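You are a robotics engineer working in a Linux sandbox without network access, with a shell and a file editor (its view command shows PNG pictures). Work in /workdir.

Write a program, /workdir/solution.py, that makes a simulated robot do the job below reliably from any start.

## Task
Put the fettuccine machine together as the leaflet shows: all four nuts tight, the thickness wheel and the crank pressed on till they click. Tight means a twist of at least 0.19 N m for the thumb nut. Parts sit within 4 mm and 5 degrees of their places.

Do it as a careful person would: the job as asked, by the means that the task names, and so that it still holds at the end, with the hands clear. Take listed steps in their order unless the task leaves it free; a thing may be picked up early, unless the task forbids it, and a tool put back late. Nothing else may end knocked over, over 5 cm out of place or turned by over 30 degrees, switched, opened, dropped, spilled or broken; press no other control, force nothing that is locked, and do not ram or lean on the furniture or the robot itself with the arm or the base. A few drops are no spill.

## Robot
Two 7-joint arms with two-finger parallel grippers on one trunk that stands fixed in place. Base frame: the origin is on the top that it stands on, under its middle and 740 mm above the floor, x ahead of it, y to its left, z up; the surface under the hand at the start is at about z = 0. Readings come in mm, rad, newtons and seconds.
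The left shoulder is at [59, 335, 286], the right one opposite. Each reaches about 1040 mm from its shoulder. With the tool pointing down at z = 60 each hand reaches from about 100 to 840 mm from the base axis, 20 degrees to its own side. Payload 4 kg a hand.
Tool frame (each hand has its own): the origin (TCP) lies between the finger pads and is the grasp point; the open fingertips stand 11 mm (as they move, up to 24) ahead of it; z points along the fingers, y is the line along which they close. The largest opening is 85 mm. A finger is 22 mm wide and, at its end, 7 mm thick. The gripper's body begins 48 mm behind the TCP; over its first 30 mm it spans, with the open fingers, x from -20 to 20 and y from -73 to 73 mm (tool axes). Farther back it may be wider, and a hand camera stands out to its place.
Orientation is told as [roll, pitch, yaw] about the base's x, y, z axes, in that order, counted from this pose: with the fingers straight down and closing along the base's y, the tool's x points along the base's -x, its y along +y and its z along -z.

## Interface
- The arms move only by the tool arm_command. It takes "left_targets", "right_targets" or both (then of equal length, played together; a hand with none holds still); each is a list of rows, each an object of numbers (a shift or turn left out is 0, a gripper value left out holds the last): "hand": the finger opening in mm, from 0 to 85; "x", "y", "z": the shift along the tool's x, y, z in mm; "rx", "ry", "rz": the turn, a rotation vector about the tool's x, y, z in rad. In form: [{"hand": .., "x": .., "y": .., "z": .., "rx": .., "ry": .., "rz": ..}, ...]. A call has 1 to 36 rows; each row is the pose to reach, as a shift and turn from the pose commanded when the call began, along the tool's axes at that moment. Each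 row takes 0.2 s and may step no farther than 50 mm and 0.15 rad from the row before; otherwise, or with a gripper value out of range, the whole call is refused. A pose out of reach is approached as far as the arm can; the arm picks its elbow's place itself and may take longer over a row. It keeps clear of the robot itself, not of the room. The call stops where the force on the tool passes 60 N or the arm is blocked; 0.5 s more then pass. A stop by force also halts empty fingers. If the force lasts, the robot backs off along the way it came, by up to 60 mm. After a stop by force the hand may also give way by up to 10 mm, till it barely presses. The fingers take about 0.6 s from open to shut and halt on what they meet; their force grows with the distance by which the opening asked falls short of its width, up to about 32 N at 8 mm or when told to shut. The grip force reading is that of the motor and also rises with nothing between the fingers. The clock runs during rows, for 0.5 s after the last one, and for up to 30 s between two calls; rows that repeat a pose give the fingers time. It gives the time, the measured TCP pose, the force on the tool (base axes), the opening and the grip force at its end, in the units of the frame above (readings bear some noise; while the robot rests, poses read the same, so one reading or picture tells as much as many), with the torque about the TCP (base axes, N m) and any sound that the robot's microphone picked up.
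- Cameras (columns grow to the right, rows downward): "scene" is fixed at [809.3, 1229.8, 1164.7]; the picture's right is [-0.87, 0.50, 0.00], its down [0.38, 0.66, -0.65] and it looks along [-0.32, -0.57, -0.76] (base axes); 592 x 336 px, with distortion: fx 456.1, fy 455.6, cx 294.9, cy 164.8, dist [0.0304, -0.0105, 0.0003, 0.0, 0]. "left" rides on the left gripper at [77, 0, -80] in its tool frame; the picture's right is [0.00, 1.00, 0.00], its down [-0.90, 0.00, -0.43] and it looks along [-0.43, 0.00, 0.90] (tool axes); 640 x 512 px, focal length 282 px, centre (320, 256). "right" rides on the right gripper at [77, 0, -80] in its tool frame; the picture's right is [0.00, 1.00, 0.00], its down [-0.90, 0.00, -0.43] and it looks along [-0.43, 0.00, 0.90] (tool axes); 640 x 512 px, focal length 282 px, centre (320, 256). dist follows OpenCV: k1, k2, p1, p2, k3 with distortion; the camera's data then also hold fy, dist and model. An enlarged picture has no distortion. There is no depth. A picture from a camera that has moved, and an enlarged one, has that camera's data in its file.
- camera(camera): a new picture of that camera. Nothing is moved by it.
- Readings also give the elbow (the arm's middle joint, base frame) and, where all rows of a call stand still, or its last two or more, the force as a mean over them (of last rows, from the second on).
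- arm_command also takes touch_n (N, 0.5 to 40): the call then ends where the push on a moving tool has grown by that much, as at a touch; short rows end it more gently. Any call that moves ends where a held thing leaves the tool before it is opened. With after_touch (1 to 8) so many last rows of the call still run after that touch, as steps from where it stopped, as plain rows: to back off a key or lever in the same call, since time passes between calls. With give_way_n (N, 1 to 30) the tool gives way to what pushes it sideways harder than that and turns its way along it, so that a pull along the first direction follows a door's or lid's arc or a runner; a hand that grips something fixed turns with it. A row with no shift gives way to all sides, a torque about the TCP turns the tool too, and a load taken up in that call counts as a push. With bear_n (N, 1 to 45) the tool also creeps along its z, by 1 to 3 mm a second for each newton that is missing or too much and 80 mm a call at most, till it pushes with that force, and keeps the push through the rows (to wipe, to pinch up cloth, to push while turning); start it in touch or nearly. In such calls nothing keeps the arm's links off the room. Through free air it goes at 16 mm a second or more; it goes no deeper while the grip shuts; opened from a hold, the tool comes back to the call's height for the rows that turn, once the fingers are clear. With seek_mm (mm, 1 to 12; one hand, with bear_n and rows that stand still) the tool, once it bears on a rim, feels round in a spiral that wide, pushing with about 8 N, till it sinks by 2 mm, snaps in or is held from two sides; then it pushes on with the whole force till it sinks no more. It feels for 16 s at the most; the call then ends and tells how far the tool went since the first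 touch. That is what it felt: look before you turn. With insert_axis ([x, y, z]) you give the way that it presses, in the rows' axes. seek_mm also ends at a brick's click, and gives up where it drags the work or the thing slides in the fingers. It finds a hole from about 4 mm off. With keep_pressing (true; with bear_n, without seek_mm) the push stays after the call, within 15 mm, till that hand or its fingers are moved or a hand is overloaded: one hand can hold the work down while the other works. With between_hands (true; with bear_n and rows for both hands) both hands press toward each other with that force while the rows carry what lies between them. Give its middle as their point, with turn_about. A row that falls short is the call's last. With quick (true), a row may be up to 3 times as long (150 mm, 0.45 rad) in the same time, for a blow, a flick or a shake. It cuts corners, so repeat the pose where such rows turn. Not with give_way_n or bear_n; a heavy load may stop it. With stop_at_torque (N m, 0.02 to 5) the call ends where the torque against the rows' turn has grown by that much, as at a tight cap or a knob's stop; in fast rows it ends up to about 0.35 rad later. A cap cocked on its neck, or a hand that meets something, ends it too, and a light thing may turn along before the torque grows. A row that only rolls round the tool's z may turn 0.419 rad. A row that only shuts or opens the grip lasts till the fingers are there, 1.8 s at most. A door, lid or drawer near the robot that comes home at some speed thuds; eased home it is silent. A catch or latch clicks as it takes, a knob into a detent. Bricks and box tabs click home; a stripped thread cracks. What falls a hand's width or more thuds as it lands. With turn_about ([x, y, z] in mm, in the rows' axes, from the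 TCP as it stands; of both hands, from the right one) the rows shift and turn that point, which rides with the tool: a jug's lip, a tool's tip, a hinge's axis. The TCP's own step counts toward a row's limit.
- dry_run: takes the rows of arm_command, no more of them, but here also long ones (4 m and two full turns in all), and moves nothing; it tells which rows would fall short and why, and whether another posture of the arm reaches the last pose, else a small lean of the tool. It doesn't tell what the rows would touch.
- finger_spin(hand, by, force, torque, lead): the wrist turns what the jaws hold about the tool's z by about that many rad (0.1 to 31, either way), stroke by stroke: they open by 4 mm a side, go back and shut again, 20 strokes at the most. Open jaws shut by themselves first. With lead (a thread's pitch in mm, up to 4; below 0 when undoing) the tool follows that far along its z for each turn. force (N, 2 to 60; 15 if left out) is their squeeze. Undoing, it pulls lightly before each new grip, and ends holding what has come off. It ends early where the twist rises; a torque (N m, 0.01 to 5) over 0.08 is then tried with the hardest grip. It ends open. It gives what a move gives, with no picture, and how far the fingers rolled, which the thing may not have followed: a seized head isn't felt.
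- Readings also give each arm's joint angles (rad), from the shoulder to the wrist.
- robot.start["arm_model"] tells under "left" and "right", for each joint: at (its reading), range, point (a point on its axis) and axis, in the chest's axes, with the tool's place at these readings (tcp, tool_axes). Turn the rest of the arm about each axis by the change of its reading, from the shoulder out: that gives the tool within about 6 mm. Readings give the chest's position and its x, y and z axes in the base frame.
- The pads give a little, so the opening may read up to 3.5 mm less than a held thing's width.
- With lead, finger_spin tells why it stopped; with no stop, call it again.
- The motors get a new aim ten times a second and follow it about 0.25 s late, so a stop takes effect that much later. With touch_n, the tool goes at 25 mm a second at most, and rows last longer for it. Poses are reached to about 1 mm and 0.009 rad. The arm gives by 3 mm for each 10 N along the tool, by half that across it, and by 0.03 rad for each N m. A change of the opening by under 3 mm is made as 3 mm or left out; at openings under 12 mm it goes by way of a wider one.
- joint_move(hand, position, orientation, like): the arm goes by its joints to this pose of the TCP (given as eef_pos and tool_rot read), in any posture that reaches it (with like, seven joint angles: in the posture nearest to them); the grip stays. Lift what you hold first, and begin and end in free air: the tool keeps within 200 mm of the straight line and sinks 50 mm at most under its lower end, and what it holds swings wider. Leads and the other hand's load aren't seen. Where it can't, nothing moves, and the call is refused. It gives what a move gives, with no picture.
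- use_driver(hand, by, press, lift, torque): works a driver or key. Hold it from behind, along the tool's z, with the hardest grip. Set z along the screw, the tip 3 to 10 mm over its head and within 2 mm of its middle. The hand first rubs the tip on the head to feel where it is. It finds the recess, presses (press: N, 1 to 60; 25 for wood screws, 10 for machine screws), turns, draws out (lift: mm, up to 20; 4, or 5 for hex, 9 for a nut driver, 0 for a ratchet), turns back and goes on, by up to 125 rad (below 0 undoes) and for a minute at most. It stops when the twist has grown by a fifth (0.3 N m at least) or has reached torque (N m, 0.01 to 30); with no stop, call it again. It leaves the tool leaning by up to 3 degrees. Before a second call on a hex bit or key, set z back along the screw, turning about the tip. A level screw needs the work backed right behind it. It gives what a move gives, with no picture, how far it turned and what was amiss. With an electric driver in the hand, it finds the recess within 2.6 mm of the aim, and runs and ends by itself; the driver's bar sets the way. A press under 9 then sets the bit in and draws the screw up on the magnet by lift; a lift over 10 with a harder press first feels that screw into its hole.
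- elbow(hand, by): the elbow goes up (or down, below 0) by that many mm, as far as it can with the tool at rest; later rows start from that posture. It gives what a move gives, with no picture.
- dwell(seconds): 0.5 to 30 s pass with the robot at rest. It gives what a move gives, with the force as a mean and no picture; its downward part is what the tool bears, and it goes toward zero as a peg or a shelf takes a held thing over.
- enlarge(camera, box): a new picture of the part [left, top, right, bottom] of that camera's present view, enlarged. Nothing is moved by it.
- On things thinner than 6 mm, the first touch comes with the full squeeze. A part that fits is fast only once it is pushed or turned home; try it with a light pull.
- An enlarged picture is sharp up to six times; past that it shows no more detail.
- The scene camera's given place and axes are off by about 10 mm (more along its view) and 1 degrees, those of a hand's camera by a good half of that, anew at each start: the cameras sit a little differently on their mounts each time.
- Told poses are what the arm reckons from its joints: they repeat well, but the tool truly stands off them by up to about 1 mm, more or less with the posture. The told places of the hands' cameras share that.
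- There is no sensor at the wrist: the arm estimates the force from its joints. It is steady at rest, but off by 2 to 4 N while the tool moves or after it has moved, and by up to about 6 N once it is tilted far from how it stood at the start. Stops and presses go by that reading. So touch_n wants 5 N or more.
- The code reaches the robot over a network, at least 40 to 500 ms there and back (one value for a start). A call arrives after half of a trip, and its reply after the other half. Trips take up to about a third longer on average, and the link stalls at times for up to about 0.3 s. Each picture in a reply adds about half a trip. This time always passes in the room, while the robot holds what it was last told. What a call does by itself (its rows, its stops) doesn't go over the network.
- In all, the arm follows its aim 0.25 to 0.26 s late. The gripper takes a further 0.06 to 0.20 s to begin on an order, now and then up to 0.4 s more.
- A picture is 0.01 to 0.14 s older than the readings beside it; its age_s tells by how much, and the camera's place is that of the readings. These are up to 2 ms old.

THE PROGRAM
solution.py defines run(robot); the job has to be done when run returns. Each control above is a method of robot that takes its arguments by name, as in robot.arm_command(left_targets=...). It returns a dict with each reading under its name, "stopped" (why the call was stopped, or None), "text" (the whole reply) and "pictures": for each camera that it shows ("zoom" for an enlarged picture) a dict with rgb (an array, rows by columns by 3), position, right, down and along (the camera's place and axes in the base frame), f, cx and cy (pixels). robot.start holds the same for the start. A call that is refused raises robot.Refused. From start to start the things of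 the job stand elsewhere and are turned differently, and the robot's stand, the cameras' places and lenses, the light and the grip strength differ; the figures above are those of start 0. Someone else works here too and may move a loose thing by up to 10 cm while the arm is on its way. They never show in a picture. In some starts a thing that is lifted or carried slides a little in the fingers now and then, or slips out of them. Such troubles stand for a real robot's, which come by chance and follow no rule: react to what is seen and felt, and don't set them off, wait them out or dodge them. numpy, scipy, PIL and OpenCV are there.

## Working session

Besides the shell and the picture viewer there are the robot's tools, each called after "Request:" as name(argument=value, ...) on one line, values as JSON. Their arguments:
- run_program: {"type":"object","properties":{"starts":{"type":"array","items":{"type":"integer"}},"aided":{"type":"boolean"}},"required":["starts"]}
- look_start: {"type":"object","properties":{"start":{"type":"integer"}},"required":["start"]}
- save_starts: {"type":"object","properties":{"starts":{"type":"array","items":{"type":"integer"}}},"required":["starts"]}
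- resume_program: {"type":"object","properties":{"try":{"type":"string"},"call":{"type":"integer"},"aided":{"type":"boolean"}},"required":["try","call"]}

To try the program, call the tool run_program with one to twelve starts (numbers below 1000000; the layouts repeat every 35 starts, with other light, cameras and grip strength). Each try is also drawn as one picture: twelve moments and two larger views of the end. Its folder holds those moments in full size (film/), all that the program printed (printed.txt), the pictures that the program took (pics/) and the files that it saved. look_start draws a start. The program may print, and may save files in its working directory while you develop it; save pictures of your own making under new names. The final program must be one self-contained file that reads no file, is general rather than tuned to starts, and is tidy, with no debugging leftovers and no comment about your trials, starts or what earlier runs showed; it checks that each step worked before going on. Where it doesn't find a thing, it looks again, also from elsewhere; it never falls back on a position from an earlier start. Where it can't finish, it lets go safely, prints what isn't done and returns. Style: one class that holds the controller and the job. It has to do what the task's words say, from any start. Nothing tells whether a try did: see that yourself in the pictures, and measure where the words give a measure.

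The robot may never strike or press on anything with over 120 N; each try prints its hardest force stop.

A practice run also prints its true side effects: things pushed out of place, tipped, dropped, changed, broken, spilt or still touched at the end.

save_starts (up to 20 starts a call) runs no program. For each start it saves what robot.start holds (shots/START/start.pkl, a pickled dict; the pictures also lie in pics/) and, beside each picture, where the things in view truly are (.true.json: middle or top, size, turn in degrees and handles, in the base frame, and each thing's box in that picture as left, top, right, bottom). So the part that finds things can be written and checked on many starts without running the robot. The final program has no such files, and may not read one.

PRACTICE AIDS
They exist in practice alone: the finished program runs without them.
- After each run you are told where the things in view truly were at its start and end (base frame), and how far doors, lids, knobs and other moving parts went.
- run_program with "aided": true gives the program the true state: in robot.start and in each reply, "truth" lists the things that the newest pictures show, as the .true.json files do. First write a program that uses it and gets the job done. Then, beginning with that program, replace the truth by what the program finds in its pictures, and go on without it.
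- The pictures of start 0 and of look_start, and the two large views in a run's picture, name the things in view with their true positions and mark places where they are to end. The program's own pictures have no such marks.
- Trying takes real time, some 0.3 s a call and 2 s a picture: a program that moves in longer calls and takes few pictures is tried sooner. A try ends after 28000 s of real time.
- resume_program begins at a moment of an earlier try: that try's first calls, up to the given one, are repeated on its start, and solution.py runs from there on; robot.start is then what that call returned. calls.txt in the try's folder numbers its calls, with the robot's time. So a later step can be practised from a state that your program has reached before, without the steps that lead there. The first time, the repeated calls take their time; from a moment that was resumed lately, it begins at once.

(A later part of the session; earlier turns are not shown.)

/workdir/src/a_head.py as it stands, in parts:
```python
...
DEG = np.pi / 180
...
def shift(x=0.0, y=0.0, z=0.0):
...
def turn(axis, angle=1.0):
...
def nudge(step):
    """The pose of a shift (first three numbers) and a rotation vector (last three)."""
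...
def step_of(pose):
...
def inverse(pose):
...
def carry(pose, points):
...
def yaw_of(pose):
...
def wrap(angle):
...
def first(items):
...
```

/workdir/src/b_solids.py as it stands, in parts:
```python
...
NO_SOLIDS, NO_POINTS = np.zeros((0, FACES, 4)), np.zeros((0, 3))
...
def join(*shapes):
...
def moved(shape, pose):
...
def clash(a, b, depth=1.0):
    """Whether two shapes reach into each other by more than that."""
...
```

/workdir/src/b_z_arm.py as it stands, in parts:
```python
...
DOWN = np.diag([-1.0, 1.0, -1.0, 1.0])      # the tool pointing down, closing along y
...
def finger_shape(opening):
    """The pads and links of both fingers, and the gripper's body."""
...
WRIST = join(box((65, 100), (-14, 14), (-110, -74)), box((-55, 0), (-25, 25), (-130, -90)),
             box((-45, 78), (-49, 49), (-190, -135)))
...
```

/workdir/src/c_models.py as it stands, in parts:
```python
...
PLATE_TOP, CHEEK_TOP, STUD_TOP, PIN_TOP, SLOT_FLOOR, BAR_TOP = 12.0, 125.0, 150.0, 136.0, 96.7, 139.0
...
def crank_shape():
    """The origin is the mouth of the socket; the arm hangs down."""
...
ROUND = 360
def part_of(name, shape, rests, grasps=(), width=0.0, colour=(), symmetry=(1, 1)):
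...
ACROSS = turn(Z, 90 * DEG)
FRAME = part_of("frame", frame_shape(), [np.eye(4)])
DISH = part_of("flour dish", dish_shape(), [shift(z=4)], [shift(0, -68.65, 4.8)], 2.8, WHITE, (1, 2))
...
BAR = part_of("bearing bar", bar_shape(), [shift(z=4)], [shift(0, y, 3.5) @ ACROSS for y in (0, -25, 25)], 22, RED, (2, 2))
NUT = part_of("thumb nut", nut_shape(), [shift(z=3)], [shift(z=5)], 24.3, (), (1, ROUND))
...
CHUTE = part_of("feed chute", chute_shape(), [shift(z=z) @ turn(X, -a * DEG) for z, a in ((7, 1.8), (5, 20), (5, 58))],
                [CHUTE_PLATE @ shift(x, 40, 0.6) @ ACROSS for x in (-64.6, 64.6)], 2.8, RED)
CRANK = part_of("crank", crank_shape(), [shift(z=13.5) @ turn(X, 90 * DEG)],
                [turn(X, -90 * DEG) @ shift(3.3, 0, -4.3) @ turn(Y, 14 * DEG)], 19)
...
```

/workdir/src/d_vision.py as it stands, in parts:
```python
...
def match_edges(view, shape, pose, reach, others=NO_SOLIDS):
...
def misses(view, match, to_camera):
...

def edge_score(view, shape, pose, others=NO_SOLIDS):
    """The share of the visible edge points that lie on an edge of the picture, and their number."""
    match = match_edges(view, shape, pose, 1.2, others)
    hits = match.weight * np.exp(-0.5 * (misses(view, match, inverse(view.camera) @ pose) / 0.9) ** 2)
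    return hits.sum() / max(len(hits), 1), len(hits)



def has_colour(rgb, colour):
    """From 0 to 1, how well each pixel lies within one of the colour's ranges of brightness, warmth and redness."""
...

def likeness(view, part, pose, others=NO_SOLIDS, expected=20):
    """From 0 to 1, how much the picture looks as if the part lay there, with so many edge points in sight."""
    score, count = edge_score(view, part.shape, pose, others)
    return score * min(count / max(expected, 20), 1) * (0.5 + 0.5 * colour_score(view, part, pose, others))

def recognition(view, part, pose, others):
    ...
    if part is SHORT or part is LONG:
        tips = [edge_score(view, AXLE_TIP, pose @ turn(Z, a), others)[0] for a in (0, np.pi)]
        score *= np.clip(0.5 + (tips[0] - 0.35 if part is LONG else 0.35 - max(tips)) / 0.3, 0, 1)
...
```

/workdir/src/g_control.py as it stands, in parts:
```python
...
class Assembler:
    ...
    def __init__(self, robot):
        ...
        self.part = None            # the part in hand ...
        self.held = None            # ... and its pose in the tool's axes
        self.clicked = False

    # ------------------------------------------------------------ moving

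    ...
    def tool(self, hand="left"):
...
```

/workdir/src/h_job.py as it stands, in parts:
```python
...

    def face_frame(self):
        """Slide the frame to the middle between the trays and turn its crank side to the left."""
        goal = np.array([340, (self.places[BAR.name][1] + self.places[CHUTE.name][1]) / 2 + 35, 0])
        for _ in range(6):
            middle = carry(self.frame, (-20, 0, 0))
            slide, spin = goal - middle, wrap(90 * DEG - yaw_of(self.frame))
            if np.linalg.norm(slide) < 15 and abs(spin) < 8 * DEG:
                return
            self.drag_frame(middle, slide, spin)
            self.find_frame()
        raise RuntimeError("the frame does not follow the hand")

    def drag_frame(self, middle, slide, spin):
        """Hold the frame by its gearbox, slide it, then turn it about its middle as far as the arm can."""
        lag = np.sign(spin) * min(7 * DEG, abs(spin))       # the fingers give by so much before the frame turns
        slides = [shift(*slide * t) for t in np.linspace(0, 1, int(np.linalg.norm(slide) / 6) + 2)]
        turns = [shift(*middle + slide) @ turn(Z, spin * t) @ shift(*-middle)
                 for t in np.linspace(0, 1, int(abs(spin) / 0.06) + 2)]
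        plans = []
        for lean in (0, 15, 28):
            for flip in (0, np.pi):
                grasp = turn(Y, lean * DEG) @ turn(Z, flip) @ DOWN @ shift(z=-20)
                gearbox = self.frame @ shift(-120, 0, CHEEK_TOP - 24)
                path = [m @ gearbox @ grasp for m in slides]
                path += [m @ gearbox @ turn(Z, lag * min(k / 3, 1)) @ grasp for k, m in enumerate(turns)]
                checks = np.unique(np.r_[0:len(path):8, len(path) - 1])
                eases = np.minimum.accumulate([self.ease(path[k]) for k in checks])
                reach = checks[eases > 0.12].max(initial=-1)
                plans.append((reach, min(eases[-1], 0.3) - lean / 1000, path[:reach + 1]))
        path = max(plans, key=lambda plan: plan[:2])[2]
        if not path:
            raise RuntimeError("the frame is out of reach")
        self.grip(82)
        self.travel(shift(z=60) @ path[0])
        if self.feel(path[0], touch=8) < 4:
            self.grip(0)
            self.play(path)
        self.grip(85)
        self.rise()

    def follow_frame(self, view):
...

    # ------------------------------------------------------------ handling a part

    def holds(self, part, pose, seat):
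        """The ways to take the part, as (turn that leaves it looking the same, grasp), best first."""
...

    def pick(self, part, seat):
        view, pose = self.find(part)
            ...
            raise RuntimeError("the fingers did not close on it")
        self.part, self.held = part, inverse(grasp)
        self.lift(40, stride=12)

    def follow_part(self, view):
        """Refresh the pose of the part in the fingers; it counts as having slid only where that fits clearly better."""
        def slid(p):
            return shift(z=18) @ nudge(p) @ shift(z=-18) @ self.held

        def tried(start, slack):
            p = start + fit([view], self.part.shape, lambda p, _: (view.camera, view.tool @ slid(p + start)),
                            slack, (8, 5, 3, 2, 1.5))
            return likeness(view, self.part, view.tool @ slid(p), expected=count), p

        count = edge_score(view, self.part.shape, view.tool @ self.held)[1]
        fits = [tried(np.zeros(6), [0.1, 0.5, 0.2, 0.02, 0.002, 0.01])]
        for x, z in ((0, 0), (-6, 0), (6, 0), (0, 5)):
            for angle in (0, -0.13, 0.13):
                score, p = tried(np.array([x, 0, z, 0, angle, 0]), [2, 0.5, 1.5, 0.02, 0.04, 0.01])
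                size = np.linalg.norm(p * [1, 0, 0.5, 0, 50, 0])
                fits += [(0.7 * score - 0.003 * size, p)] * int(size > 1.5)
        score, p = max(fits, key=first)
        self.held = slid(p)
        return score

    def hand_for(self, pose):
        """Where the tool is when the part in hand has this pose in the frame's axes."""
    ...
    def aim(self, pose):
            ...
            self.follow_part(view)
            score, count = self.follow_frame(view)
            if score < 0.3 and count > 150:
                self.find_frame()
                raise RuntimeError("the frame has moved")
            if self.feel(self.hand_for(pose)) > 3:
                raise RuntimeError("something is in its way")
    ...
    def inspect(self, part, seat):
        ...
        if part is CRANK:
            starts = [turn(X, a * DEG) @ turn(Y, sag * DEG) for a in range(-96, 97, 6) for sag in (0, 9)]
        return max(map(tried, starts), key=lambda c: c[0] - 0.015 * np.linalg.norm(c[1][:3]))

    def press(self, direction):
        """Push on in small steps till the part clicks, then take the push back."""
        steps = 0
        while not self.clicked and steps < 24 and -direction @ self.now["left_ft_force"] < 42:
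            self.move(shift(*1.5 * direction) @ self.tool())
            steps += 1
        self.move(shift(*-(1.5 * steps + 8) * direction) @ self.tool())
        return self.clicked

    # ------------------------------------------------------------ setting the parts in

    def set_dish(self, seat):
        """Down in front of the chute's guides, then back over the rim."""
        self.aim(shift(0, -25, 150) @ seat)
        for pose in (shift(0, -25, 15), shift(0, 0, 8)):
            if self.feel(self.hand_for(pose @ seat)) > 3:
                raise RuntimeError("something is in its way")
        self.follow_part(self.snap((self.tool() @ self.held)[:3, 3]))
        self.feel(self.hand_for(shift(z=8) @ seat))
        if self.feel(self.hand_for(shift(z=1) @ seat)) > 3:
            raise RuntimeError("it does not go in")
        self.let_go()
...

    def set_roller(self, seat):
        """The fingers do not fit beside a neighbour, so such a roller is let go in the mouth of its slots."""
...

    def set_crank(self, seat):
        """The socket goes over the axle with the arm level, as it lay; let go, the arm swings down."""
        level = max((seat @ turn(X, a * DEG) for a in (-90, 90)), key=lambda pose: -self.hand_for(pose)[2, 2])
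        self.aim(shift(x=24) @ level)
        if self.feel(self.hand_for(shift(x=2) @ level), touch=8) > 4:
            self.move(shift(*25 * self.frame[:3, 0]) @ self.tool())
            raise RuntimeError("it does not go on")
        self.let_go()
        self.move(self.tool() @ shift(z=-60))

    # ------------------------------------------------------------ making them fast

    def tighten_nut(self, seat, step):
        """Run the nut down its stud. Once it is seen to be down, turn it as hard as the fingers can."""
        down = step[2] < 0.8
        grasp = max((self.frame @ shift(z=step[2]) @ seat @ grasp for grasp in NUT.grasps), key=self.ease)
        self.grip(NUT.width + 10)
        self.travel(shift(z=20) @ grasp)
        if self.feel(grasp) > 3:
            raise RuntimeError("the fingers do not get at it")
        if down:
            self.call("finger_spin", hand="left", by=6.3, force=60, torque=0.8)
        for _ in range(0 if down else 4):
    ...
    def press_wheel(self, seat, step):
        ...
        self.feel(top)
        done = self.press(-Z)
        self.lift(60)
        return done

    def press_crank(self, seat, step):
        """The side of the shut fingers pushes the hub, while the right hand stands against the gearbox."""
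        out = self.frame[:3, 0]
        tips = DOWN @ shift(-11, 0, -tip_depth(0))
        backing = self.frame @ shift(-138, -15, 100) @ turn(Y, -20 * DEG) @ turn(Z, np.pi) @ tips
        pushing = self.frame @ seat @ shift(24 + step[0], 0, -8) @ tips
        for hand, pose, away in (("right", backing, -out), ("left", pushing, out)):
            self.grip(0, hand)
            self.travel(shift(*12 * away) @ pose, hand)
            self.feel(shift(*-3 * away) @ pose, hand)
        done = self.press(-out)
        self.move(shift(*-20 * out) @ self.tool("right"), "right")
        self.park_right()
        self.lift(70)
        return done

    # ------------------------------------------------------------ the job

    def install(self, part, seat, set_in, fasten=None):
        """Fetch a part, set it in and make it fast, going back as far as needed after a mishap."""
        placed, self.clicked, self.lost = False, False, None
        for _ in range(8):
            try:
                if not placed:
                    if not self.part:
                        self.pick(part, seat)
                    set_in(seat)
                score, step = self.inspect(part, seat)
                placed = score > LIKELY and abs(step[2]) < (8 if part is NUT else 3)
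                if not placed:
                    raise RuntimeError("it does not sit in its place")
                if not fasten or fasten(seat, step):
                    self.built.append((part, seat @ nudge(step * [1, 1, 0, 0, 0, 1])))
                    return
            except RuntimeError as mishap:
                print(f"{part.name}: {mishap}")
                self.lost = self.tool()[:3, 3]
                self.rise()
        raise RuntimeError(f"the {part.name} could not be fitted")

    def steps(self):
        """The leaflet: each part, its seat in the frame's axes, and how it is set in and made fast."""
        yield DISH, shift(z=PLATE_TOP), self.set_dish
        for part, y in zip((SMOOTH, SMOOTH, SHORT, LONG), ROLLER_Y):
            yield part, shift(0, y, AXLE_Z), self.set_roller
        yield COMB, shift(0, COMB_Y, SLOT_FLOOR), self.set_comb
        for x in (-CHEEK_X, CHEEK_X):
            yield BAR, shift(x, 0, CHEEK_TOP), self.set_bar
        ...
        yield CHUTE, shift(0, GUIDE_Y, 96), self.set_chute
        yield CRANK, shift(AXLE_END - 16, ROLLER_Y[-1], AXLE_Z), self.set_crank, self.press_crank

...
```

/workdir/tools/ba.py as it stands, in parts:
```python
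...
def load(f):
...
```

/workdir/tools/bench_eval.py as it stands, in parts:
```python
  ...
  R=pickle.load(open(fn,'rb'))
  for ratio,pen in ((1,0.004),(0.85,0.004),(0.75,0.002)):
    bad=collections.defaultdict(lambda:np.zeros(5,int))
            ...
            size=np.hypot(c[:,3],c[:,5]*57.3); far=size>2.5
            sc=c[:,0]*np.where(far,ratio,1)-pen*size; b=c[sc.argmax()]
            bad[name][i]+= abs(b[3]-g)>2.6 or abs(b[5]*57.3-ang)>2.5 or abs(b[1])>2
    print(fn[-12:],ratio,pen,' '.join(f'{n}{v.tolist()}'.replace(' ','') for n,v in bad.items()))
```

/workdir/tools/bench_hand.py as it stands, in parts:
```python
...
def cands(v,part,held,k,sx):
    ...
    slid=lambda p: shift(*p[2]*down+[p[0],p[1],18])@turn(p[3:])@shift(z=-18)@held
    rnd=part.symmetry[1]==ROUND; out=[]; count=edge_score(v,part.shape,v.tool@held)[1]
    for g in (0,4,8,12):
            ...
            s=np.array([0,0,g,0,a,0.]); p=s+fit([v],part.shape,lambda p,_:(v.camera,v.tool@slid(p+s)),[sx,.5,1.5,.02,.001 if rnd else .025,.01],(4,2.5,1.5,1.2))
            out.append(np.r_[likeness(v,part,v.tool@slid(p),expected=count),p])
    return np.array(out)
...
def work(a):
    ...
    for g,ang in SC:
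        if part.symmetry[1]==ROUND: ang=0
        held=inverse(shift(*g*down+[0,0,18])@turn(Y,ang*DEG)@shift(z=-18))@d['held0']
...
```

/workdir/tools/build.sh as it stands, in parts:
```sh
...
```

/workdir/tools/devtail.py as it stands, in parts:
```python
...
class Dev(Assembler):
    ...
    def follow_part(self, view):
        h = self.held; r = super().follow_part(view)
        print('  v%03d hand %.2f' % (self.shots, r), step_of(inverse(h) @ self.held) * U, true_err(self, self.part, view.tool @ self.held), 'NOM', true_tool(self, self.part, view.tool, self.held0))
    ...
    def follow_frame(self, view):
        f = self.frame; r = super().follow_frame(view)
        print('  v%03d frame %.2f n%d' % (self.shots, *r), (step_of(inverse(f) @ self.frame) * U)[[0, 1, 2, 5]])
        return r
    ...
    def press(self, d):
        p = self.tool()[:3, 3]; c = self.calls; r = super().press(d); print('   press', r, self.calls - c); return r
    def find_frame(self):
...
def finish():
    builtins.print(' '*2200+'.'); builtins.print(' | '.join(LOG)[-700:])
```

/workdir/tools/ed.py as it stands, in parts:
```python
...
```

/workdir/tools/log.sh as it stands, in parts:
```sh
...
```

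```bash
cd /workdir && python3 - <<'E'
exec(open('/workdir/tools/ed.py').read())
cut(V,'def edge_score','def has_colour','''def edge_score(view, shape, pose, others=NO_SOLIDS, balance=0.0):
    """The share of the visible edge points that lie on an edge of the picture, and their number.

    With balance, the few edges that run across a long part count as much as the many along it.
    """
    match = match_edges(view, shape, pose, 1.2, others)
    hits = match.weight * np.exp(-0.5 * (misses(view, match, inverse(view.camera) @ pose) / 0.9) ** 2)
    shares = ((match.normals @ match.normals.T) ** 4).sum(1) ** -balance if balance else np.ones(len(hits))
    return hits @ shares / max(shares.sum(), 1e-9), len(hits)


''')
sub(V,'def likeness(view, part, pose, others=NO_SOLIDS, expected=20):','def likeness(view, part, pose, others=NO_SOLIDS, expected=20, balance=0.0):')
sub(V,'score, count = edge_score(view, part.shape, pose, others)\n    return score *','score, count = edge_score(view, part.shape, pose, others, balance)\n    return score *')
sub('tools/bench_hand.py',"rnd=part.symmetry[1]==ROUND;","rnd=part.symmetry[1]==ROUND or part is DISH;")
sub('tools/bench_hand.py',"if part.symmetry[1]==ROUND: ang=0","if part.symmetry[1]==ROUND or part is DISH: ang=0")
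sub('tools/bench_hand.py',"expected=count),p])","expected=count),p,likeness(v,part,v.tool@slid(p),expected=count,balance=.5),likeness(v,part,v.tool@slid(p),expected=count,balance=1.)])")
sub('tools/bench_eval.py',"for ratio,pen in ((1,0.004),(0.85,0.004),(0.75,0.002)):","for col,ratio,pen in ((0,1,0.004),(7,1,0.004),(8,1,0.004),(8,1,0.008),(8,.9,0.004)):")
sub('tools/bench_eval.py',"sc=c[:,0]*","sc=c[:,col]*")
sub('tools/bench_eval.py',"print(fn[-12:],","print(col,")
E
export OMP_NUM_THREADS=1 OPENBLAS_NUM_THREADS=1; rm tmp/bh_*; timeout 500 python3 tools/bench_hand.py 1 0.5 2>&1 | tail -3; python3 tools/bench_eval.py tmp/bh_*.pkl; python3 - <<'E'
import pickle,numpy as np
np.set_printoptions(precision=2,suppress=True,linewidth=150)
for f,name,res in pickle.load(open('/workdir/tmp/bh_1_0.5.pkl','rb')):
    if name=='comb':
        o=[]
        for g,a,c in res:
            b=c[(c[:,8]-0.004*np.hypot(c[:,3],c[:,5]*57.3)).argmax()]; o.append('%.2f(%.1f,%.1f,%.1f)'%(b[8],b[1],b[3]-g,b[5]*57.3-a))
        print(f[-20:],*o)
E
```

```text
172
0 1 0.004 dish[21,1,21,5,40] roller[0,0,0,0,40] comb[0,2,4,8,10] bar[0,0,0,0,20] nut[0,0,0,0,38] wheel[0,0,0,0,8] chute[0,0,0,0,8] crank[0,0,0,1,8]
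7 1 0.004 dish[20,1,20,4,40] roller[0,0,0,0,40] comb[0,2,5,6,10] bar[0,0,2,0,20] nut[0,0,0,0,38] wheel[0,0,0,0,8] chute[0,0,0,0,8] crank[0,0,0,1,8]
8 1 0.004 dish[19,1,19,4,40] roller[0,0,1,0,40] comb[1,2,5,6,10] bar[0,1,7,0,20] nut[0,0,0,0,38] wheel[0,0,0,0,8] chute[0,0,0,0,8] crank[0,1,0,0,8]
8 1 0.008 dish[18,2,18,3,40] roller[0,0,1,0,40] comb[0,2,6,6,10] bar[0,0,7,0,20] nut[0,0,0,0,38] wheel[0,0,0,0,8] chute[0,0,0,1,8] crank[0,1,0,1,8]
8 0.9 0.004 dish[2,2,2,4,40] roller[0,1,1,1,40] comb[0,2,6,6,10] bar[0,1,7,0,20] nut[0,0,0,0,38] wheel[0,0,0,0,8] chute[0,0,0,0,8] crank[0,1,0,1,8]
/026_start0/v037_aim 0.66(-0.1,7.1,-5.7) 0.72(-0.0,-2.2,0.2) 0.58(0.1,0.3,-1.8) 0.70(0.0,-2.9,0.7)
/026_start0/v038_aim 0.58(-0.1,-0.3,0.2) 0.74(-0.1,-2.3,0.3) 0.60(0.0,0.2,-1.8) 0.74(0.0,-3.0,0.9)
026_start10/v039_aim 0.69(0.0,-0.2,0.2) 0.61(-0.0,-2.1,0.4) 0.53(0.0,-0.8,1.9) 0.59(-0.0,-2.9,0.8)
026_start10/v040_aim 0.62(0.0,-0.5,0.2) 0.58(0.1,-5.8,-0.1) 0.54(0.0,8.0,-6.9) 0.52(-0.1,-3.1,4.4)
/026_start3/v042_aim 0.68(0.0,0.0,-0.2) 0.66(0.1,-1.3,0.5) 0.65(-0.0,4.0,-2.6) 0.61(0.0,1.1,0.3)
/026_start3/v043_aim 0.62(0.0,-0.1,-0.0) 0.59(-0.0,1.9,-0.1) 0.59(0.0,0.1,-2.1) 0.54(-0.0,1.0,0.3)
/026_start5/v036_aim 0.53(-0.1,-0.3,-0.3) 0.57(0.0,-1.7,0.5) 0.54(0.2,-0.3,-2.1) 0.65(-0.0,-2.5,1.1)
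/026_start5/v037_aim 0.70(-0.0,-0.4,-0.3) 0.64(-0.0,-1.6,0.4) 0.56(0.1,4.3,-6.5) 0.58(0.0,0.8,0.4)
/026_start8/v036_aim 0.63(0.1,-0.4,-0.0) 0.61(0.1,-1.6,0.8) 0.55(0.0,3.8,-2.6) 0.54(0.0,4.7,-4.3)
/026_start8/v037_aim 0.74(0.1,-0.2,-0.1) 0.64(0.0,-6.0,4.5) 0.64(-0.0,3.9,-2.7) 0.66(0.1,4.8,-4.3)
```

```bash
cd /workdir && python3 - <<'E'
exec(open('/workdir/tools/ed.py').read())
cut(V,'def edge_score','def has_colour','''def edge_score(view, shape, pose, others=NO_SOLIDS):
    """The share of the visible edge points that lie on an edge of the picture, and their number."""
    match = match_edges(view, shape, pose, 1.2, others)
    hits = match.weight * np.exp(-0.5 * (misses(view, match, inverse(view.camera) @ pose) / 0.9) ** 2)
    return hits.sum() / max(len(hits), 1), len(hits)


''')
sub(V,', expected=20, balance=0.0):',', expected=20):')
sub(V,'pose, others, balance)','pose, others)')
cut(H,'    def follow_part','    def hand_for','''    def follow_part(self, view):
        """Refresh the pose of the part in the fingers: it may have slid down, and swung about the pads."""
        part, down = self.part, -view.tool[2, :3]
        swings = (0,) if part is DISH or part.symmetry[1] == ROUND else np.arange(-3, 4) * 0.08
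        count = edge_score(view, part.shape, view.tool @ self.taken)[1]

        def slid(p):
            return shift(*p[2] * down + [p[0], p[1], 18]) @ turn(p[3:]) @ shift(z=-18) @ self.taken

        def tried(start):
            p = start + fit([view], part.shape, lambda p, _: (view.camera, view.tool @ slid(p + start)),
                            [0.5, 0.5, 1.5, 0.02, 0.025 if len(swings) > 1 else 1e-4, 0.01], (4, 2.5, 1.5, 1.2))
            return likeness(view, part, view.tool @ slid(p), expected=count) - 0.004 * np.hypot(p[2], p[4] / DEG), p

        score, p = max((tried(np.array([0, 0, drop, 0, swing, 0])) for drop in (0, 4, 8, 12) for swing in swings), key=first)
        self.held = slid(p)
        return score

''')
sub(H,"self.part, self.held = part, inverse(grasp)","self.part, self.taken, self.held = part, inverse(grasp), inverse(grasp)")
sub(G,"""        self.held = None            # ... and its pose in the tool's axes""","""        self.taken = None           # ... its pose in the tool's axes as it was taken ...
        self.held = None            # ... and as it was last seen""")
sub(D,"h = self.held; r = super().follow_part(view)","h = self.taken; r = super().follow_part(view)")
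E
for s in 0 3 8 10; do tools/log.sh 026 $s 14 | grep -E 'inspect|feel' | head -3; done; python3 tools/montage.py tmp/m.png 2 600 $(for s in 0 3 8 10; do grep -h 'inspect crank' runs/026_start$s/printed.txt | head -1 | awk -v s=$s '{print "runs/026_start" s "/" $1 "_inspect.png"}'; done)
```

```text
 v090 inspect crank 0.23 [-0.1 -0.1 0.2 1.3 0.1 0.1] T [ 4.5 3.4 -7.7] tilt 100
 v095 inspect crank 0.46 [ 0.3 -0.2 -0.2 -0.8 8. -0.4] T [ 1. -0.3 -10.4] tilt 104
 [642] feel left 3.7 press_crank [-2.4, -7.0, 5.3]
 [648] feel left 13.9 press_crank [-1.3, 0.8, 0.7]
 v093 inspect crank 0.36 [ 0.1 0.4 -0.4 -23.1 9.4 -2.2] T [17.5 -2.2 -8. ] tilt 106
 v090 inspect crank 0.27 [-0.3 -1. 0.3 24.8 9.5 2.4] T [-9.2 -0.8 -9. ] tilt 103
```

View /workdir/tmp/m.png

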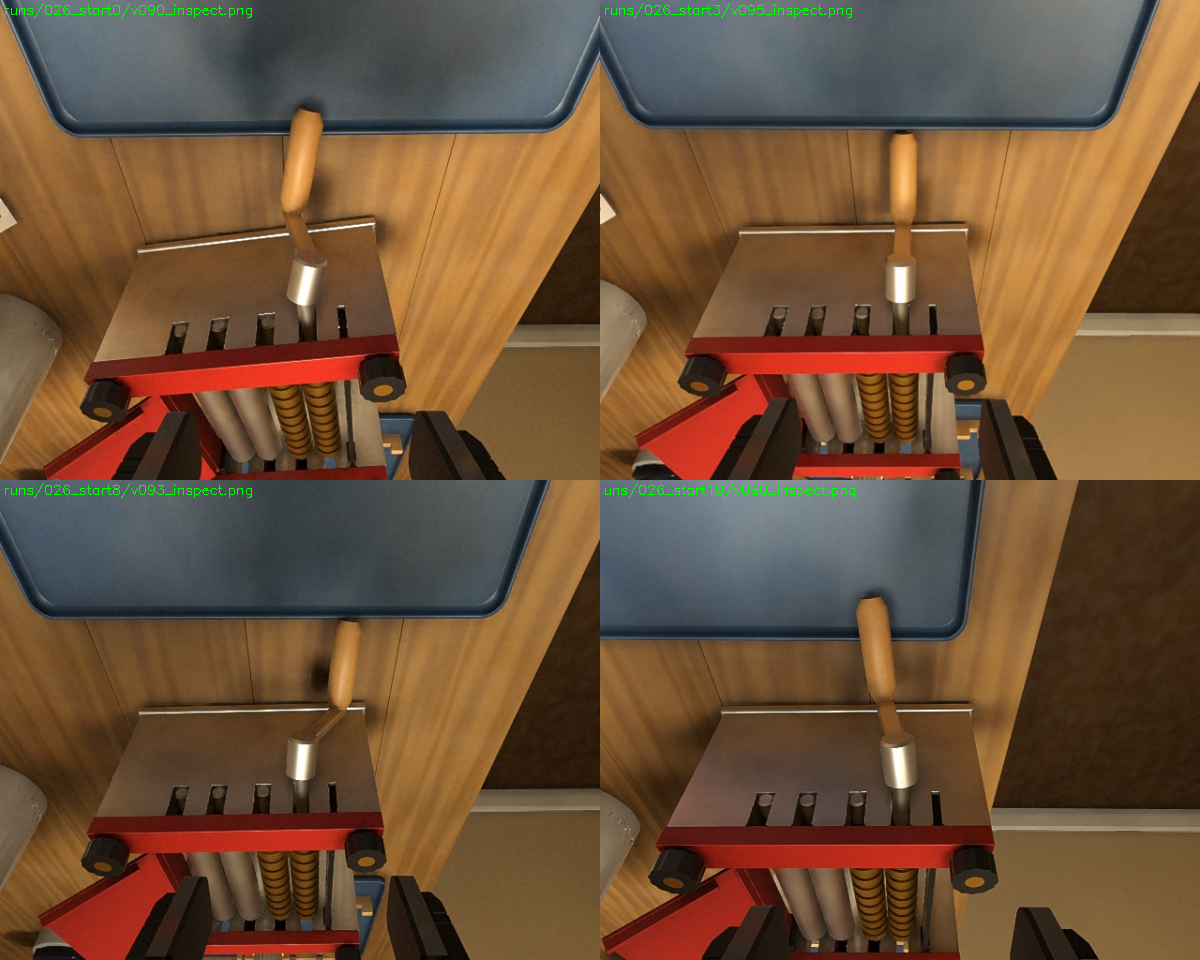

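```bash
cd /workdir && head -5 runs/026_start6/printed.txt | cut -c1-200; ls runs/026_start6/film; python3 - <<'E'
import cv2,glob,numpy as np
fs=sorted(glob.glob('/workdir/runs/026_start6/film/*.png'))
ims=[cv2.imread(f) for f in fs]; print(ims[0].shape)
h,w=ims[0].shape[:2]
cv2.imwrite('/workdir/tmp/m.png',np.concatenate([np.concatenate([cv2.resize(im[:int(h*.85),int(w*.2):int(w*.75)],(420,360)) for im in ims[i:i+3]],1) for i in (6,9)]))
E
```

```text
  v001 found frame [276.7 227.6] -65.3
   [26] STOP arm_command stopped in row 21 (left hand): the held thing left the tool; the commanded pose is now the measured one [330.  161.1 118.8]
FAILED stopped in row 21 (left hand): the held thing left the tool; the commanded pose is now the measured one
                                                                                                                                                                                                        
FAILED stopped in row 21 (left hand): the held thing left the tool; th
00_0s.png
01_11s.png
02_22s.png
03_32s.png
04_38s.png
05_43s.png
06_43s.png
07_57s.png
08_66s.png
09_73s.png
10_85s.png
11_89s.png
(400, 640, 3)
```

View /workdir/tmp/m.png

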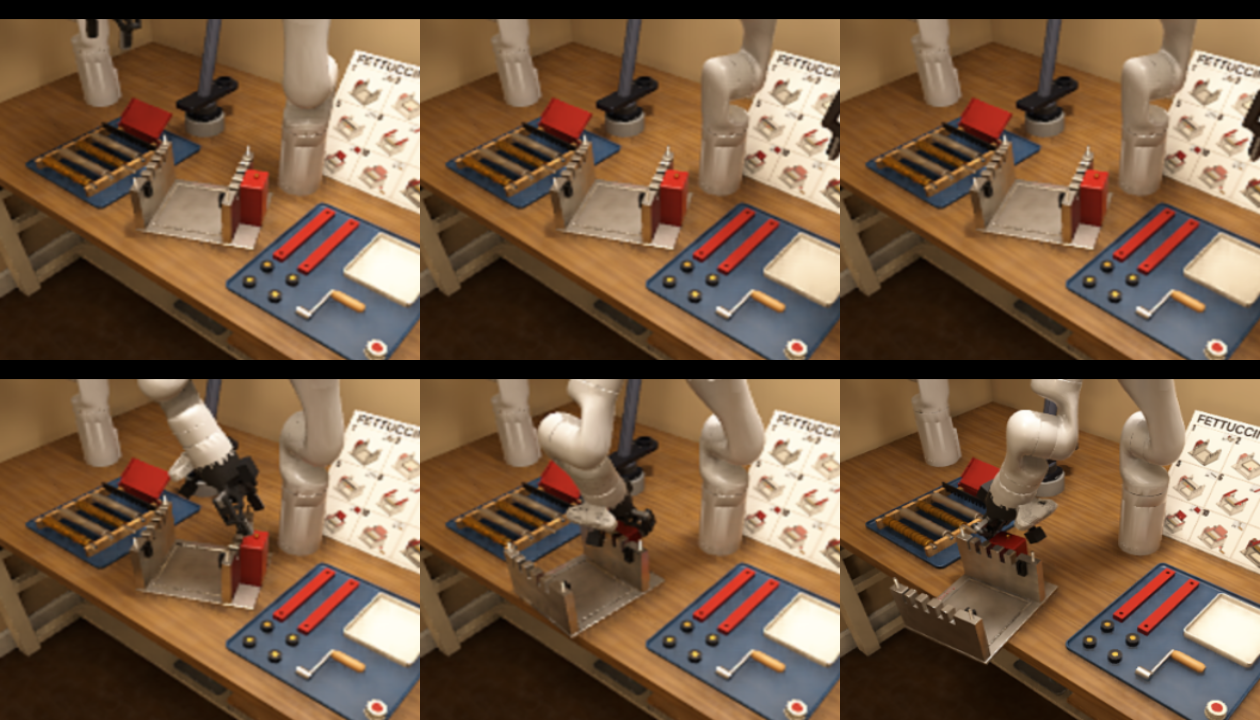

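```bash
cd /workdir
python3 - <<'E'
exec(open('/workdir/tools/ed.py').read())
cut(M,'CRANK = part_of','AXLE_TIP','''CRANK = part_of("crank", crank_shape(), [shift(z=13.5) @ turn(X, side * 90 * DEG) for side in (1, -1)],
                [turn(X, -side * 90 * DEG) @ shift(21.4, side * 24, -5.5) @ ACROSS for side in (1, -1)], 3.8)
''')
cut(H,'    def face_frame','    # ------------------------------------------------------------ handling a part','''    def face_frame(self):
        """Slide the frame to the middle between the trays and turn its crank side to the left, a little at a time."""
        goal = np.array([340, (self.places[BAR.name][1] + self.places[CHUTE.name][1]) / 2 + 35, 0])
        for _ in range(16):
            middle = carry(self.frame, (-20, 0, 0))
            slide, spin = goal - middle, wrap(90 * DEG - yaw_of(self.frame))
            if np.linalg.norm(slide) < 20 and abs(spin) < 8 * DEG:
                return
            try:
                self.drag_frame(middle, slide, np.clip(spin, -0.9, 0.9) if np.linalg.norm(slide) < 45 else 0.0)
            except RuntimeError as mishap:
                print(f"frame: {mishap}")
            self.grip(85)
            self.rise()
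            self.find_frame()
        raise RuntimeError("the frame does not follow the hand")

    def drag_frame(self, middle, slide, spin):
        """Hold the frame by its gearbox, slide it, then turn it about its middle."""
        lag = np.sign(spin) * min(6 * DEG, abs(spin))       # the fingers give by so much before the frame turns
        slides = [shift(*slide * t) for t in np.linspace(0, 1, int(np.linalg.norm(slide) / 6) + 2)]
        turns = [shift(*middle + slide) @ turn(Z, spin * t) @ shift(*-middle)
                 for t in np.linspace(0, 1, int(abs(spin) / 0.06) + 2)]
        gearbox, plans = self.frame @ shift(-121, 0, CHEEK_TOP - 12), []
        for lean in (0, 12, 24, 34):
            for flip in (0, np.pi):
                grasp = turn(Y, lean * DEG) @ turn(Z, flip) @ DOWN @ shift(z=-5)
                path = [m @ gearbox @ grasp for m in slides]
                path += [m @ gearbox @ turn(Z, lag * min(k / 3, 1)) @ grasp for k, m in enumerate(turns)]
                plans.append((min(self.ease(*path[::6], path[-1]), 0.2) - lean / 1000, path))
        path = max(plans, key=first)[1]
        self.grip(82)
        self.travel(shift(z=60) @ path[0])
        if self.feel(path[0], touch=8) > 4 or abs(self.grip(0) - 59) > 5:
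            raise RuntimeError("the fingers do not get at the gearbox")
        self.play(path)

    def follow_frame(self, view):
        """Refresh the frame's pose from a close picture; gives whether it is still about where it was."""
        others = self.machine(but=FRAME).solids
        if self.part:
            others = np.concatenate([others, moved(self.part.shape, view.tool @ self.held).solids])
        fits = [settle(view, FRAME, self.frame, 0.7, reach, others, reach / 4) for reach in (6, 20)]
        (score, count), pose = max(((edge_score(view, FRAME.shape, pose, others), pose) for pose in fits), key=first)
        if score > 0.35 and count > 150:
            self.frame = pose
        return score > 0.3 or count <= 150

''')
cut(H,'    def holds(','    def pick(','''    def fits(self, tool, opening):
        """Whether the hand gets to this pose from above without meeting the table or the machine."""
        hand, machine = join(finger_shape(opening), WRIST), self.machine()
        return (tool[2, 2] < -0.5 and carry(tool, hand.points)[:, 2].min() > 0
                and not any(clash(moved(hand, tool @ shift(z=-z)), machine) for z in (0, 20, 40, 60)))

    def holds(self, part, pose, seat):
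        """The ways to take the part, as (turn that leaves it looking the same, grasp), best first."""
        count = min(part.symmetry[1], 8)
        ways = []
        for k, grasp in enumerate(part.grasps):
            there = min(self.ease(self.frame @ self.entry(part, seat, grasp) @ grasp), 0.3)
            ways += [(min(self.ease(pose @ twin @ grasp), there) - 0.03 * (k // 2), twin, grasp)
                     for twin in (turn(Z, 2 * np.pi * n / count) for n in range(count))
                     if there > 0 and self.fits(pose @ twin @ grasp, max(part.width + 8, 14))]
        return [(twin, grasp) for ease, twin, grasp in sorted(ways, key=first, reverse=True) if ease > -0.06]

    def entry(self, part, seat, grasp):
        """The pose in which a part goes into its seat: the crank's arm stands so that the hand has room."""
        turns = [seat @ turn(X, a * DEG) for a in (90, -90, 120, -120) if part is CRANK]
        return next((pose for pose in turns if self.fits(self.frame @ pose @ grasp, 4)), seat)

''')
sub(H,'''        self.part, self.taken, self.held = part, inverse(grasp), inverse(grasp)
        self.lift(40, stride=12)
''','''        self.part, self.taken, self.held, self.origin = part, inverse(grasp), inverse(grasp), self.tool()
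        self.lift(40, stride=12)

    def put_back(self):
        """Set the part in hand down where it was taken."""
        self.travel(shift(z=45) @ self.origin)
        self.feel(self.origin)
        self.let_go()
        self.move(self.tool() @ shift(z=-50))
''')
sub(G,"""        self.clicked = False

""","""        self.origin = None          # where the hand took it
        self.clicked = False

""")
sub(H,'''            score, count = self.follow_frame(view)
            if score < 0.3 and count > 150:
                self.find_frame()
                raise RuntimeError("the frame has moved")
''','''            if not self.follow_frame(view):
                raise RuntimeError("the frame has moved")
''')
sub(H,'''            starts = [turn(X, a * DEG) @ turn(Y, sag * DEG) for a in range(-96, 97, 6) for sag in (0, 9)]''','''            starts = [turn(X, a * DEG) for a in range(-124, 125, 4)]''')
cut(H,'    def press(','    def set_roller','''    def press(self, direction):
        """Push on in small steps till the part clicks."""
        for _ in range(24):
            if self.clicked or -direction @ self.now["left_ft_force"] > 42:
                break
            self.move(shift(*1.5 * direction) @ self.tool())

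    # ------------------------------------------------------------ setting the parts in

    def set_dish(self, seat):
        """Down in front of the chute's guides, then back over the rim."""
        self.aim(shift(0, -25, 150) @ seat)
        for pose in (shift(0, -25, 30), shift(0, 0, 22)):
            if self.feel(self.hand_for(pose @ seat)) > 3:
                raise RuntimeError("something is in its way")
        if self.feel(self.hand_for(shift(z=-1) @ seat)) > 14:
            raise RuntimeError("it does not go in")
        self.let_go()
        self.lift(140)

''')
cut(H,'    def set_crank','    # ------------------------------------------------------------ making them fast','''    def set_crank(self, seat):
        """Push the socket home over the axle, while the right hand stands against the gearbox."""
        entry, out = self.entry(CRANK, seat, inverse(self.taken)), self.frame[:3, 0]
        self.aim(shift(x=24) @ entry)
        if self.feel(self.hand_for(shift(x=4) @ entry), touch=8) < 6:
            backing = self.frame @ shift(-138, -15, 100) @ turn(Y, -20 * DEG) @ turn(Z, np.pi) @ DOWN @ shift(-11, 0, -24)
            self.grip(0, "right")
            self.travel(shift(*-12 * out) @ backing, "right")
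            self.feel(shift(*3 * out) @ backing, "right")
            self.press(-out)
            if self.clicked:
                self.let_go()
            else:
                self.move(shift(*10 * out) @ self.tool())
            self.move(shift(*-20 * out) @ self.tool("right"), "right")
            self.park_right()
        if not self.clicked:
            self.move(shift(*25 * out) @ self.tool())
            raise RuntimeError("it does not go on")
        self.move(self.tool() @ shift(z=-60))

''')
cut(H,'        done = self.press(-Z)','    # ------------------------------------------------------------ the job','''        self.press(-Z)
        self.lift(60)
        return self.clicked

    def hang_crank(self, seat, step):
        """Lead the handle round till the arm hangs straight down."""
        if abs(step[3]) < 2.5 * DEG:
            return True
        flip = max((turn(Z, a) @ DOWN for a in (0, np.pi)), key=lambda flip: self.ease(self.frame @ seat @ flip))
        path = [shift(*carry(self.frame @ seat @ turn(X, angle), (58, 0, -70)) + [0, 0, 15] - self.frame[:3, 3]) @ self.frame @ flip
                for angle in np.linspace(step[3], 0, int(abs(step[3]) / 0.08) + 2)]
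        self.grip(45)
        self.travel(shift(z=40) @ path[0])
        if self.feel(path[0]) < 3:
            self.grip(18)
            self.play(path)
        self.grip(45)
        self.rise()
        return False

''')
cut(H,'    def install(','    def steps(','''    def install(self, part, seat, set_in, fasten=None):
        """Fetch a part, set it in and make it fast, going back as far as needed after a mishap."""
        placed, self.clicked, self.lost, failures = False, False, None, 0
        for _ in range(10):
            try:
                if self.part and failures >= 2:
                    self.put_back()
                if not placed:
                    if not self.part:
                        failures = 0
                        self.pick(part, seat)
                    set_in(seat)
                score, step = self.inspect(part, seat)
                placed = score > LIKELY and abs(step[2]) < (8 if part is NUT else 3)
                if not placed:
                    self.lost = carry(self.frame, seat[:3, 3])
                    print(f"{part.name}: it does not sit in its place")
                elif not fasten or fasten(seat, step):
                    self.built.append((part, seat @ nudge(step * [1, 1, 0, 0, 0, 1])))
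                    return
            except RuntimeError as mishap:
                print(f"{part.name}: {mishap}")
                self.lost, failures = self.tool()[:3, 3], failures + 1
                self.rise()
                if self.near_machine(self.lost):
                    self.find_frame()
        raise RuntimeError(f"the {part.name} could not be fitted")

''')
sub(H,"self.set_crank, self.press_crank","self.set_crank, self.hang_crank")
sub(D,"print('  v%03d frame %.2f n%d' % (self.shots, *r), (step_of(inverse(f) @ self.frame) * U)[[0, 1, 2, 5]])","""e = (step_of(inverse(f) @ self.frame) * U)[[0, 1, 2, 5]]
        if not r or abs(e).max() > 1.2: print('  v%03d frame' % self.shots, r, e)""")
sub(D,"print('   press', r, self.calls - c); return r","print('   press', self.clicked, self.calls - c, self.now['left_ft_force'], self.now['right_ft_force'], 'opening', self.opening(), 'moved', self.tool()[:3, 3] - p); return r")
sub(D,"builtins.print(' '*2200+'.')","builtins.print('='*2100)")
E
cat > tmp/b.py <<'E'
def run(robot):
    A=Dev.resume(robot,STATE); A.lost=None
    try:
        for step in list(A.steps())[len(A.built):]: A.install(*step)
        print('ALL DONE')
    except RuntimeError as e: print('FAILED',e)
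    finish()
E
tools/build.sh tmp/b.py runs/026_start8/state_14.pkl
```

```text
resume at call 610
```

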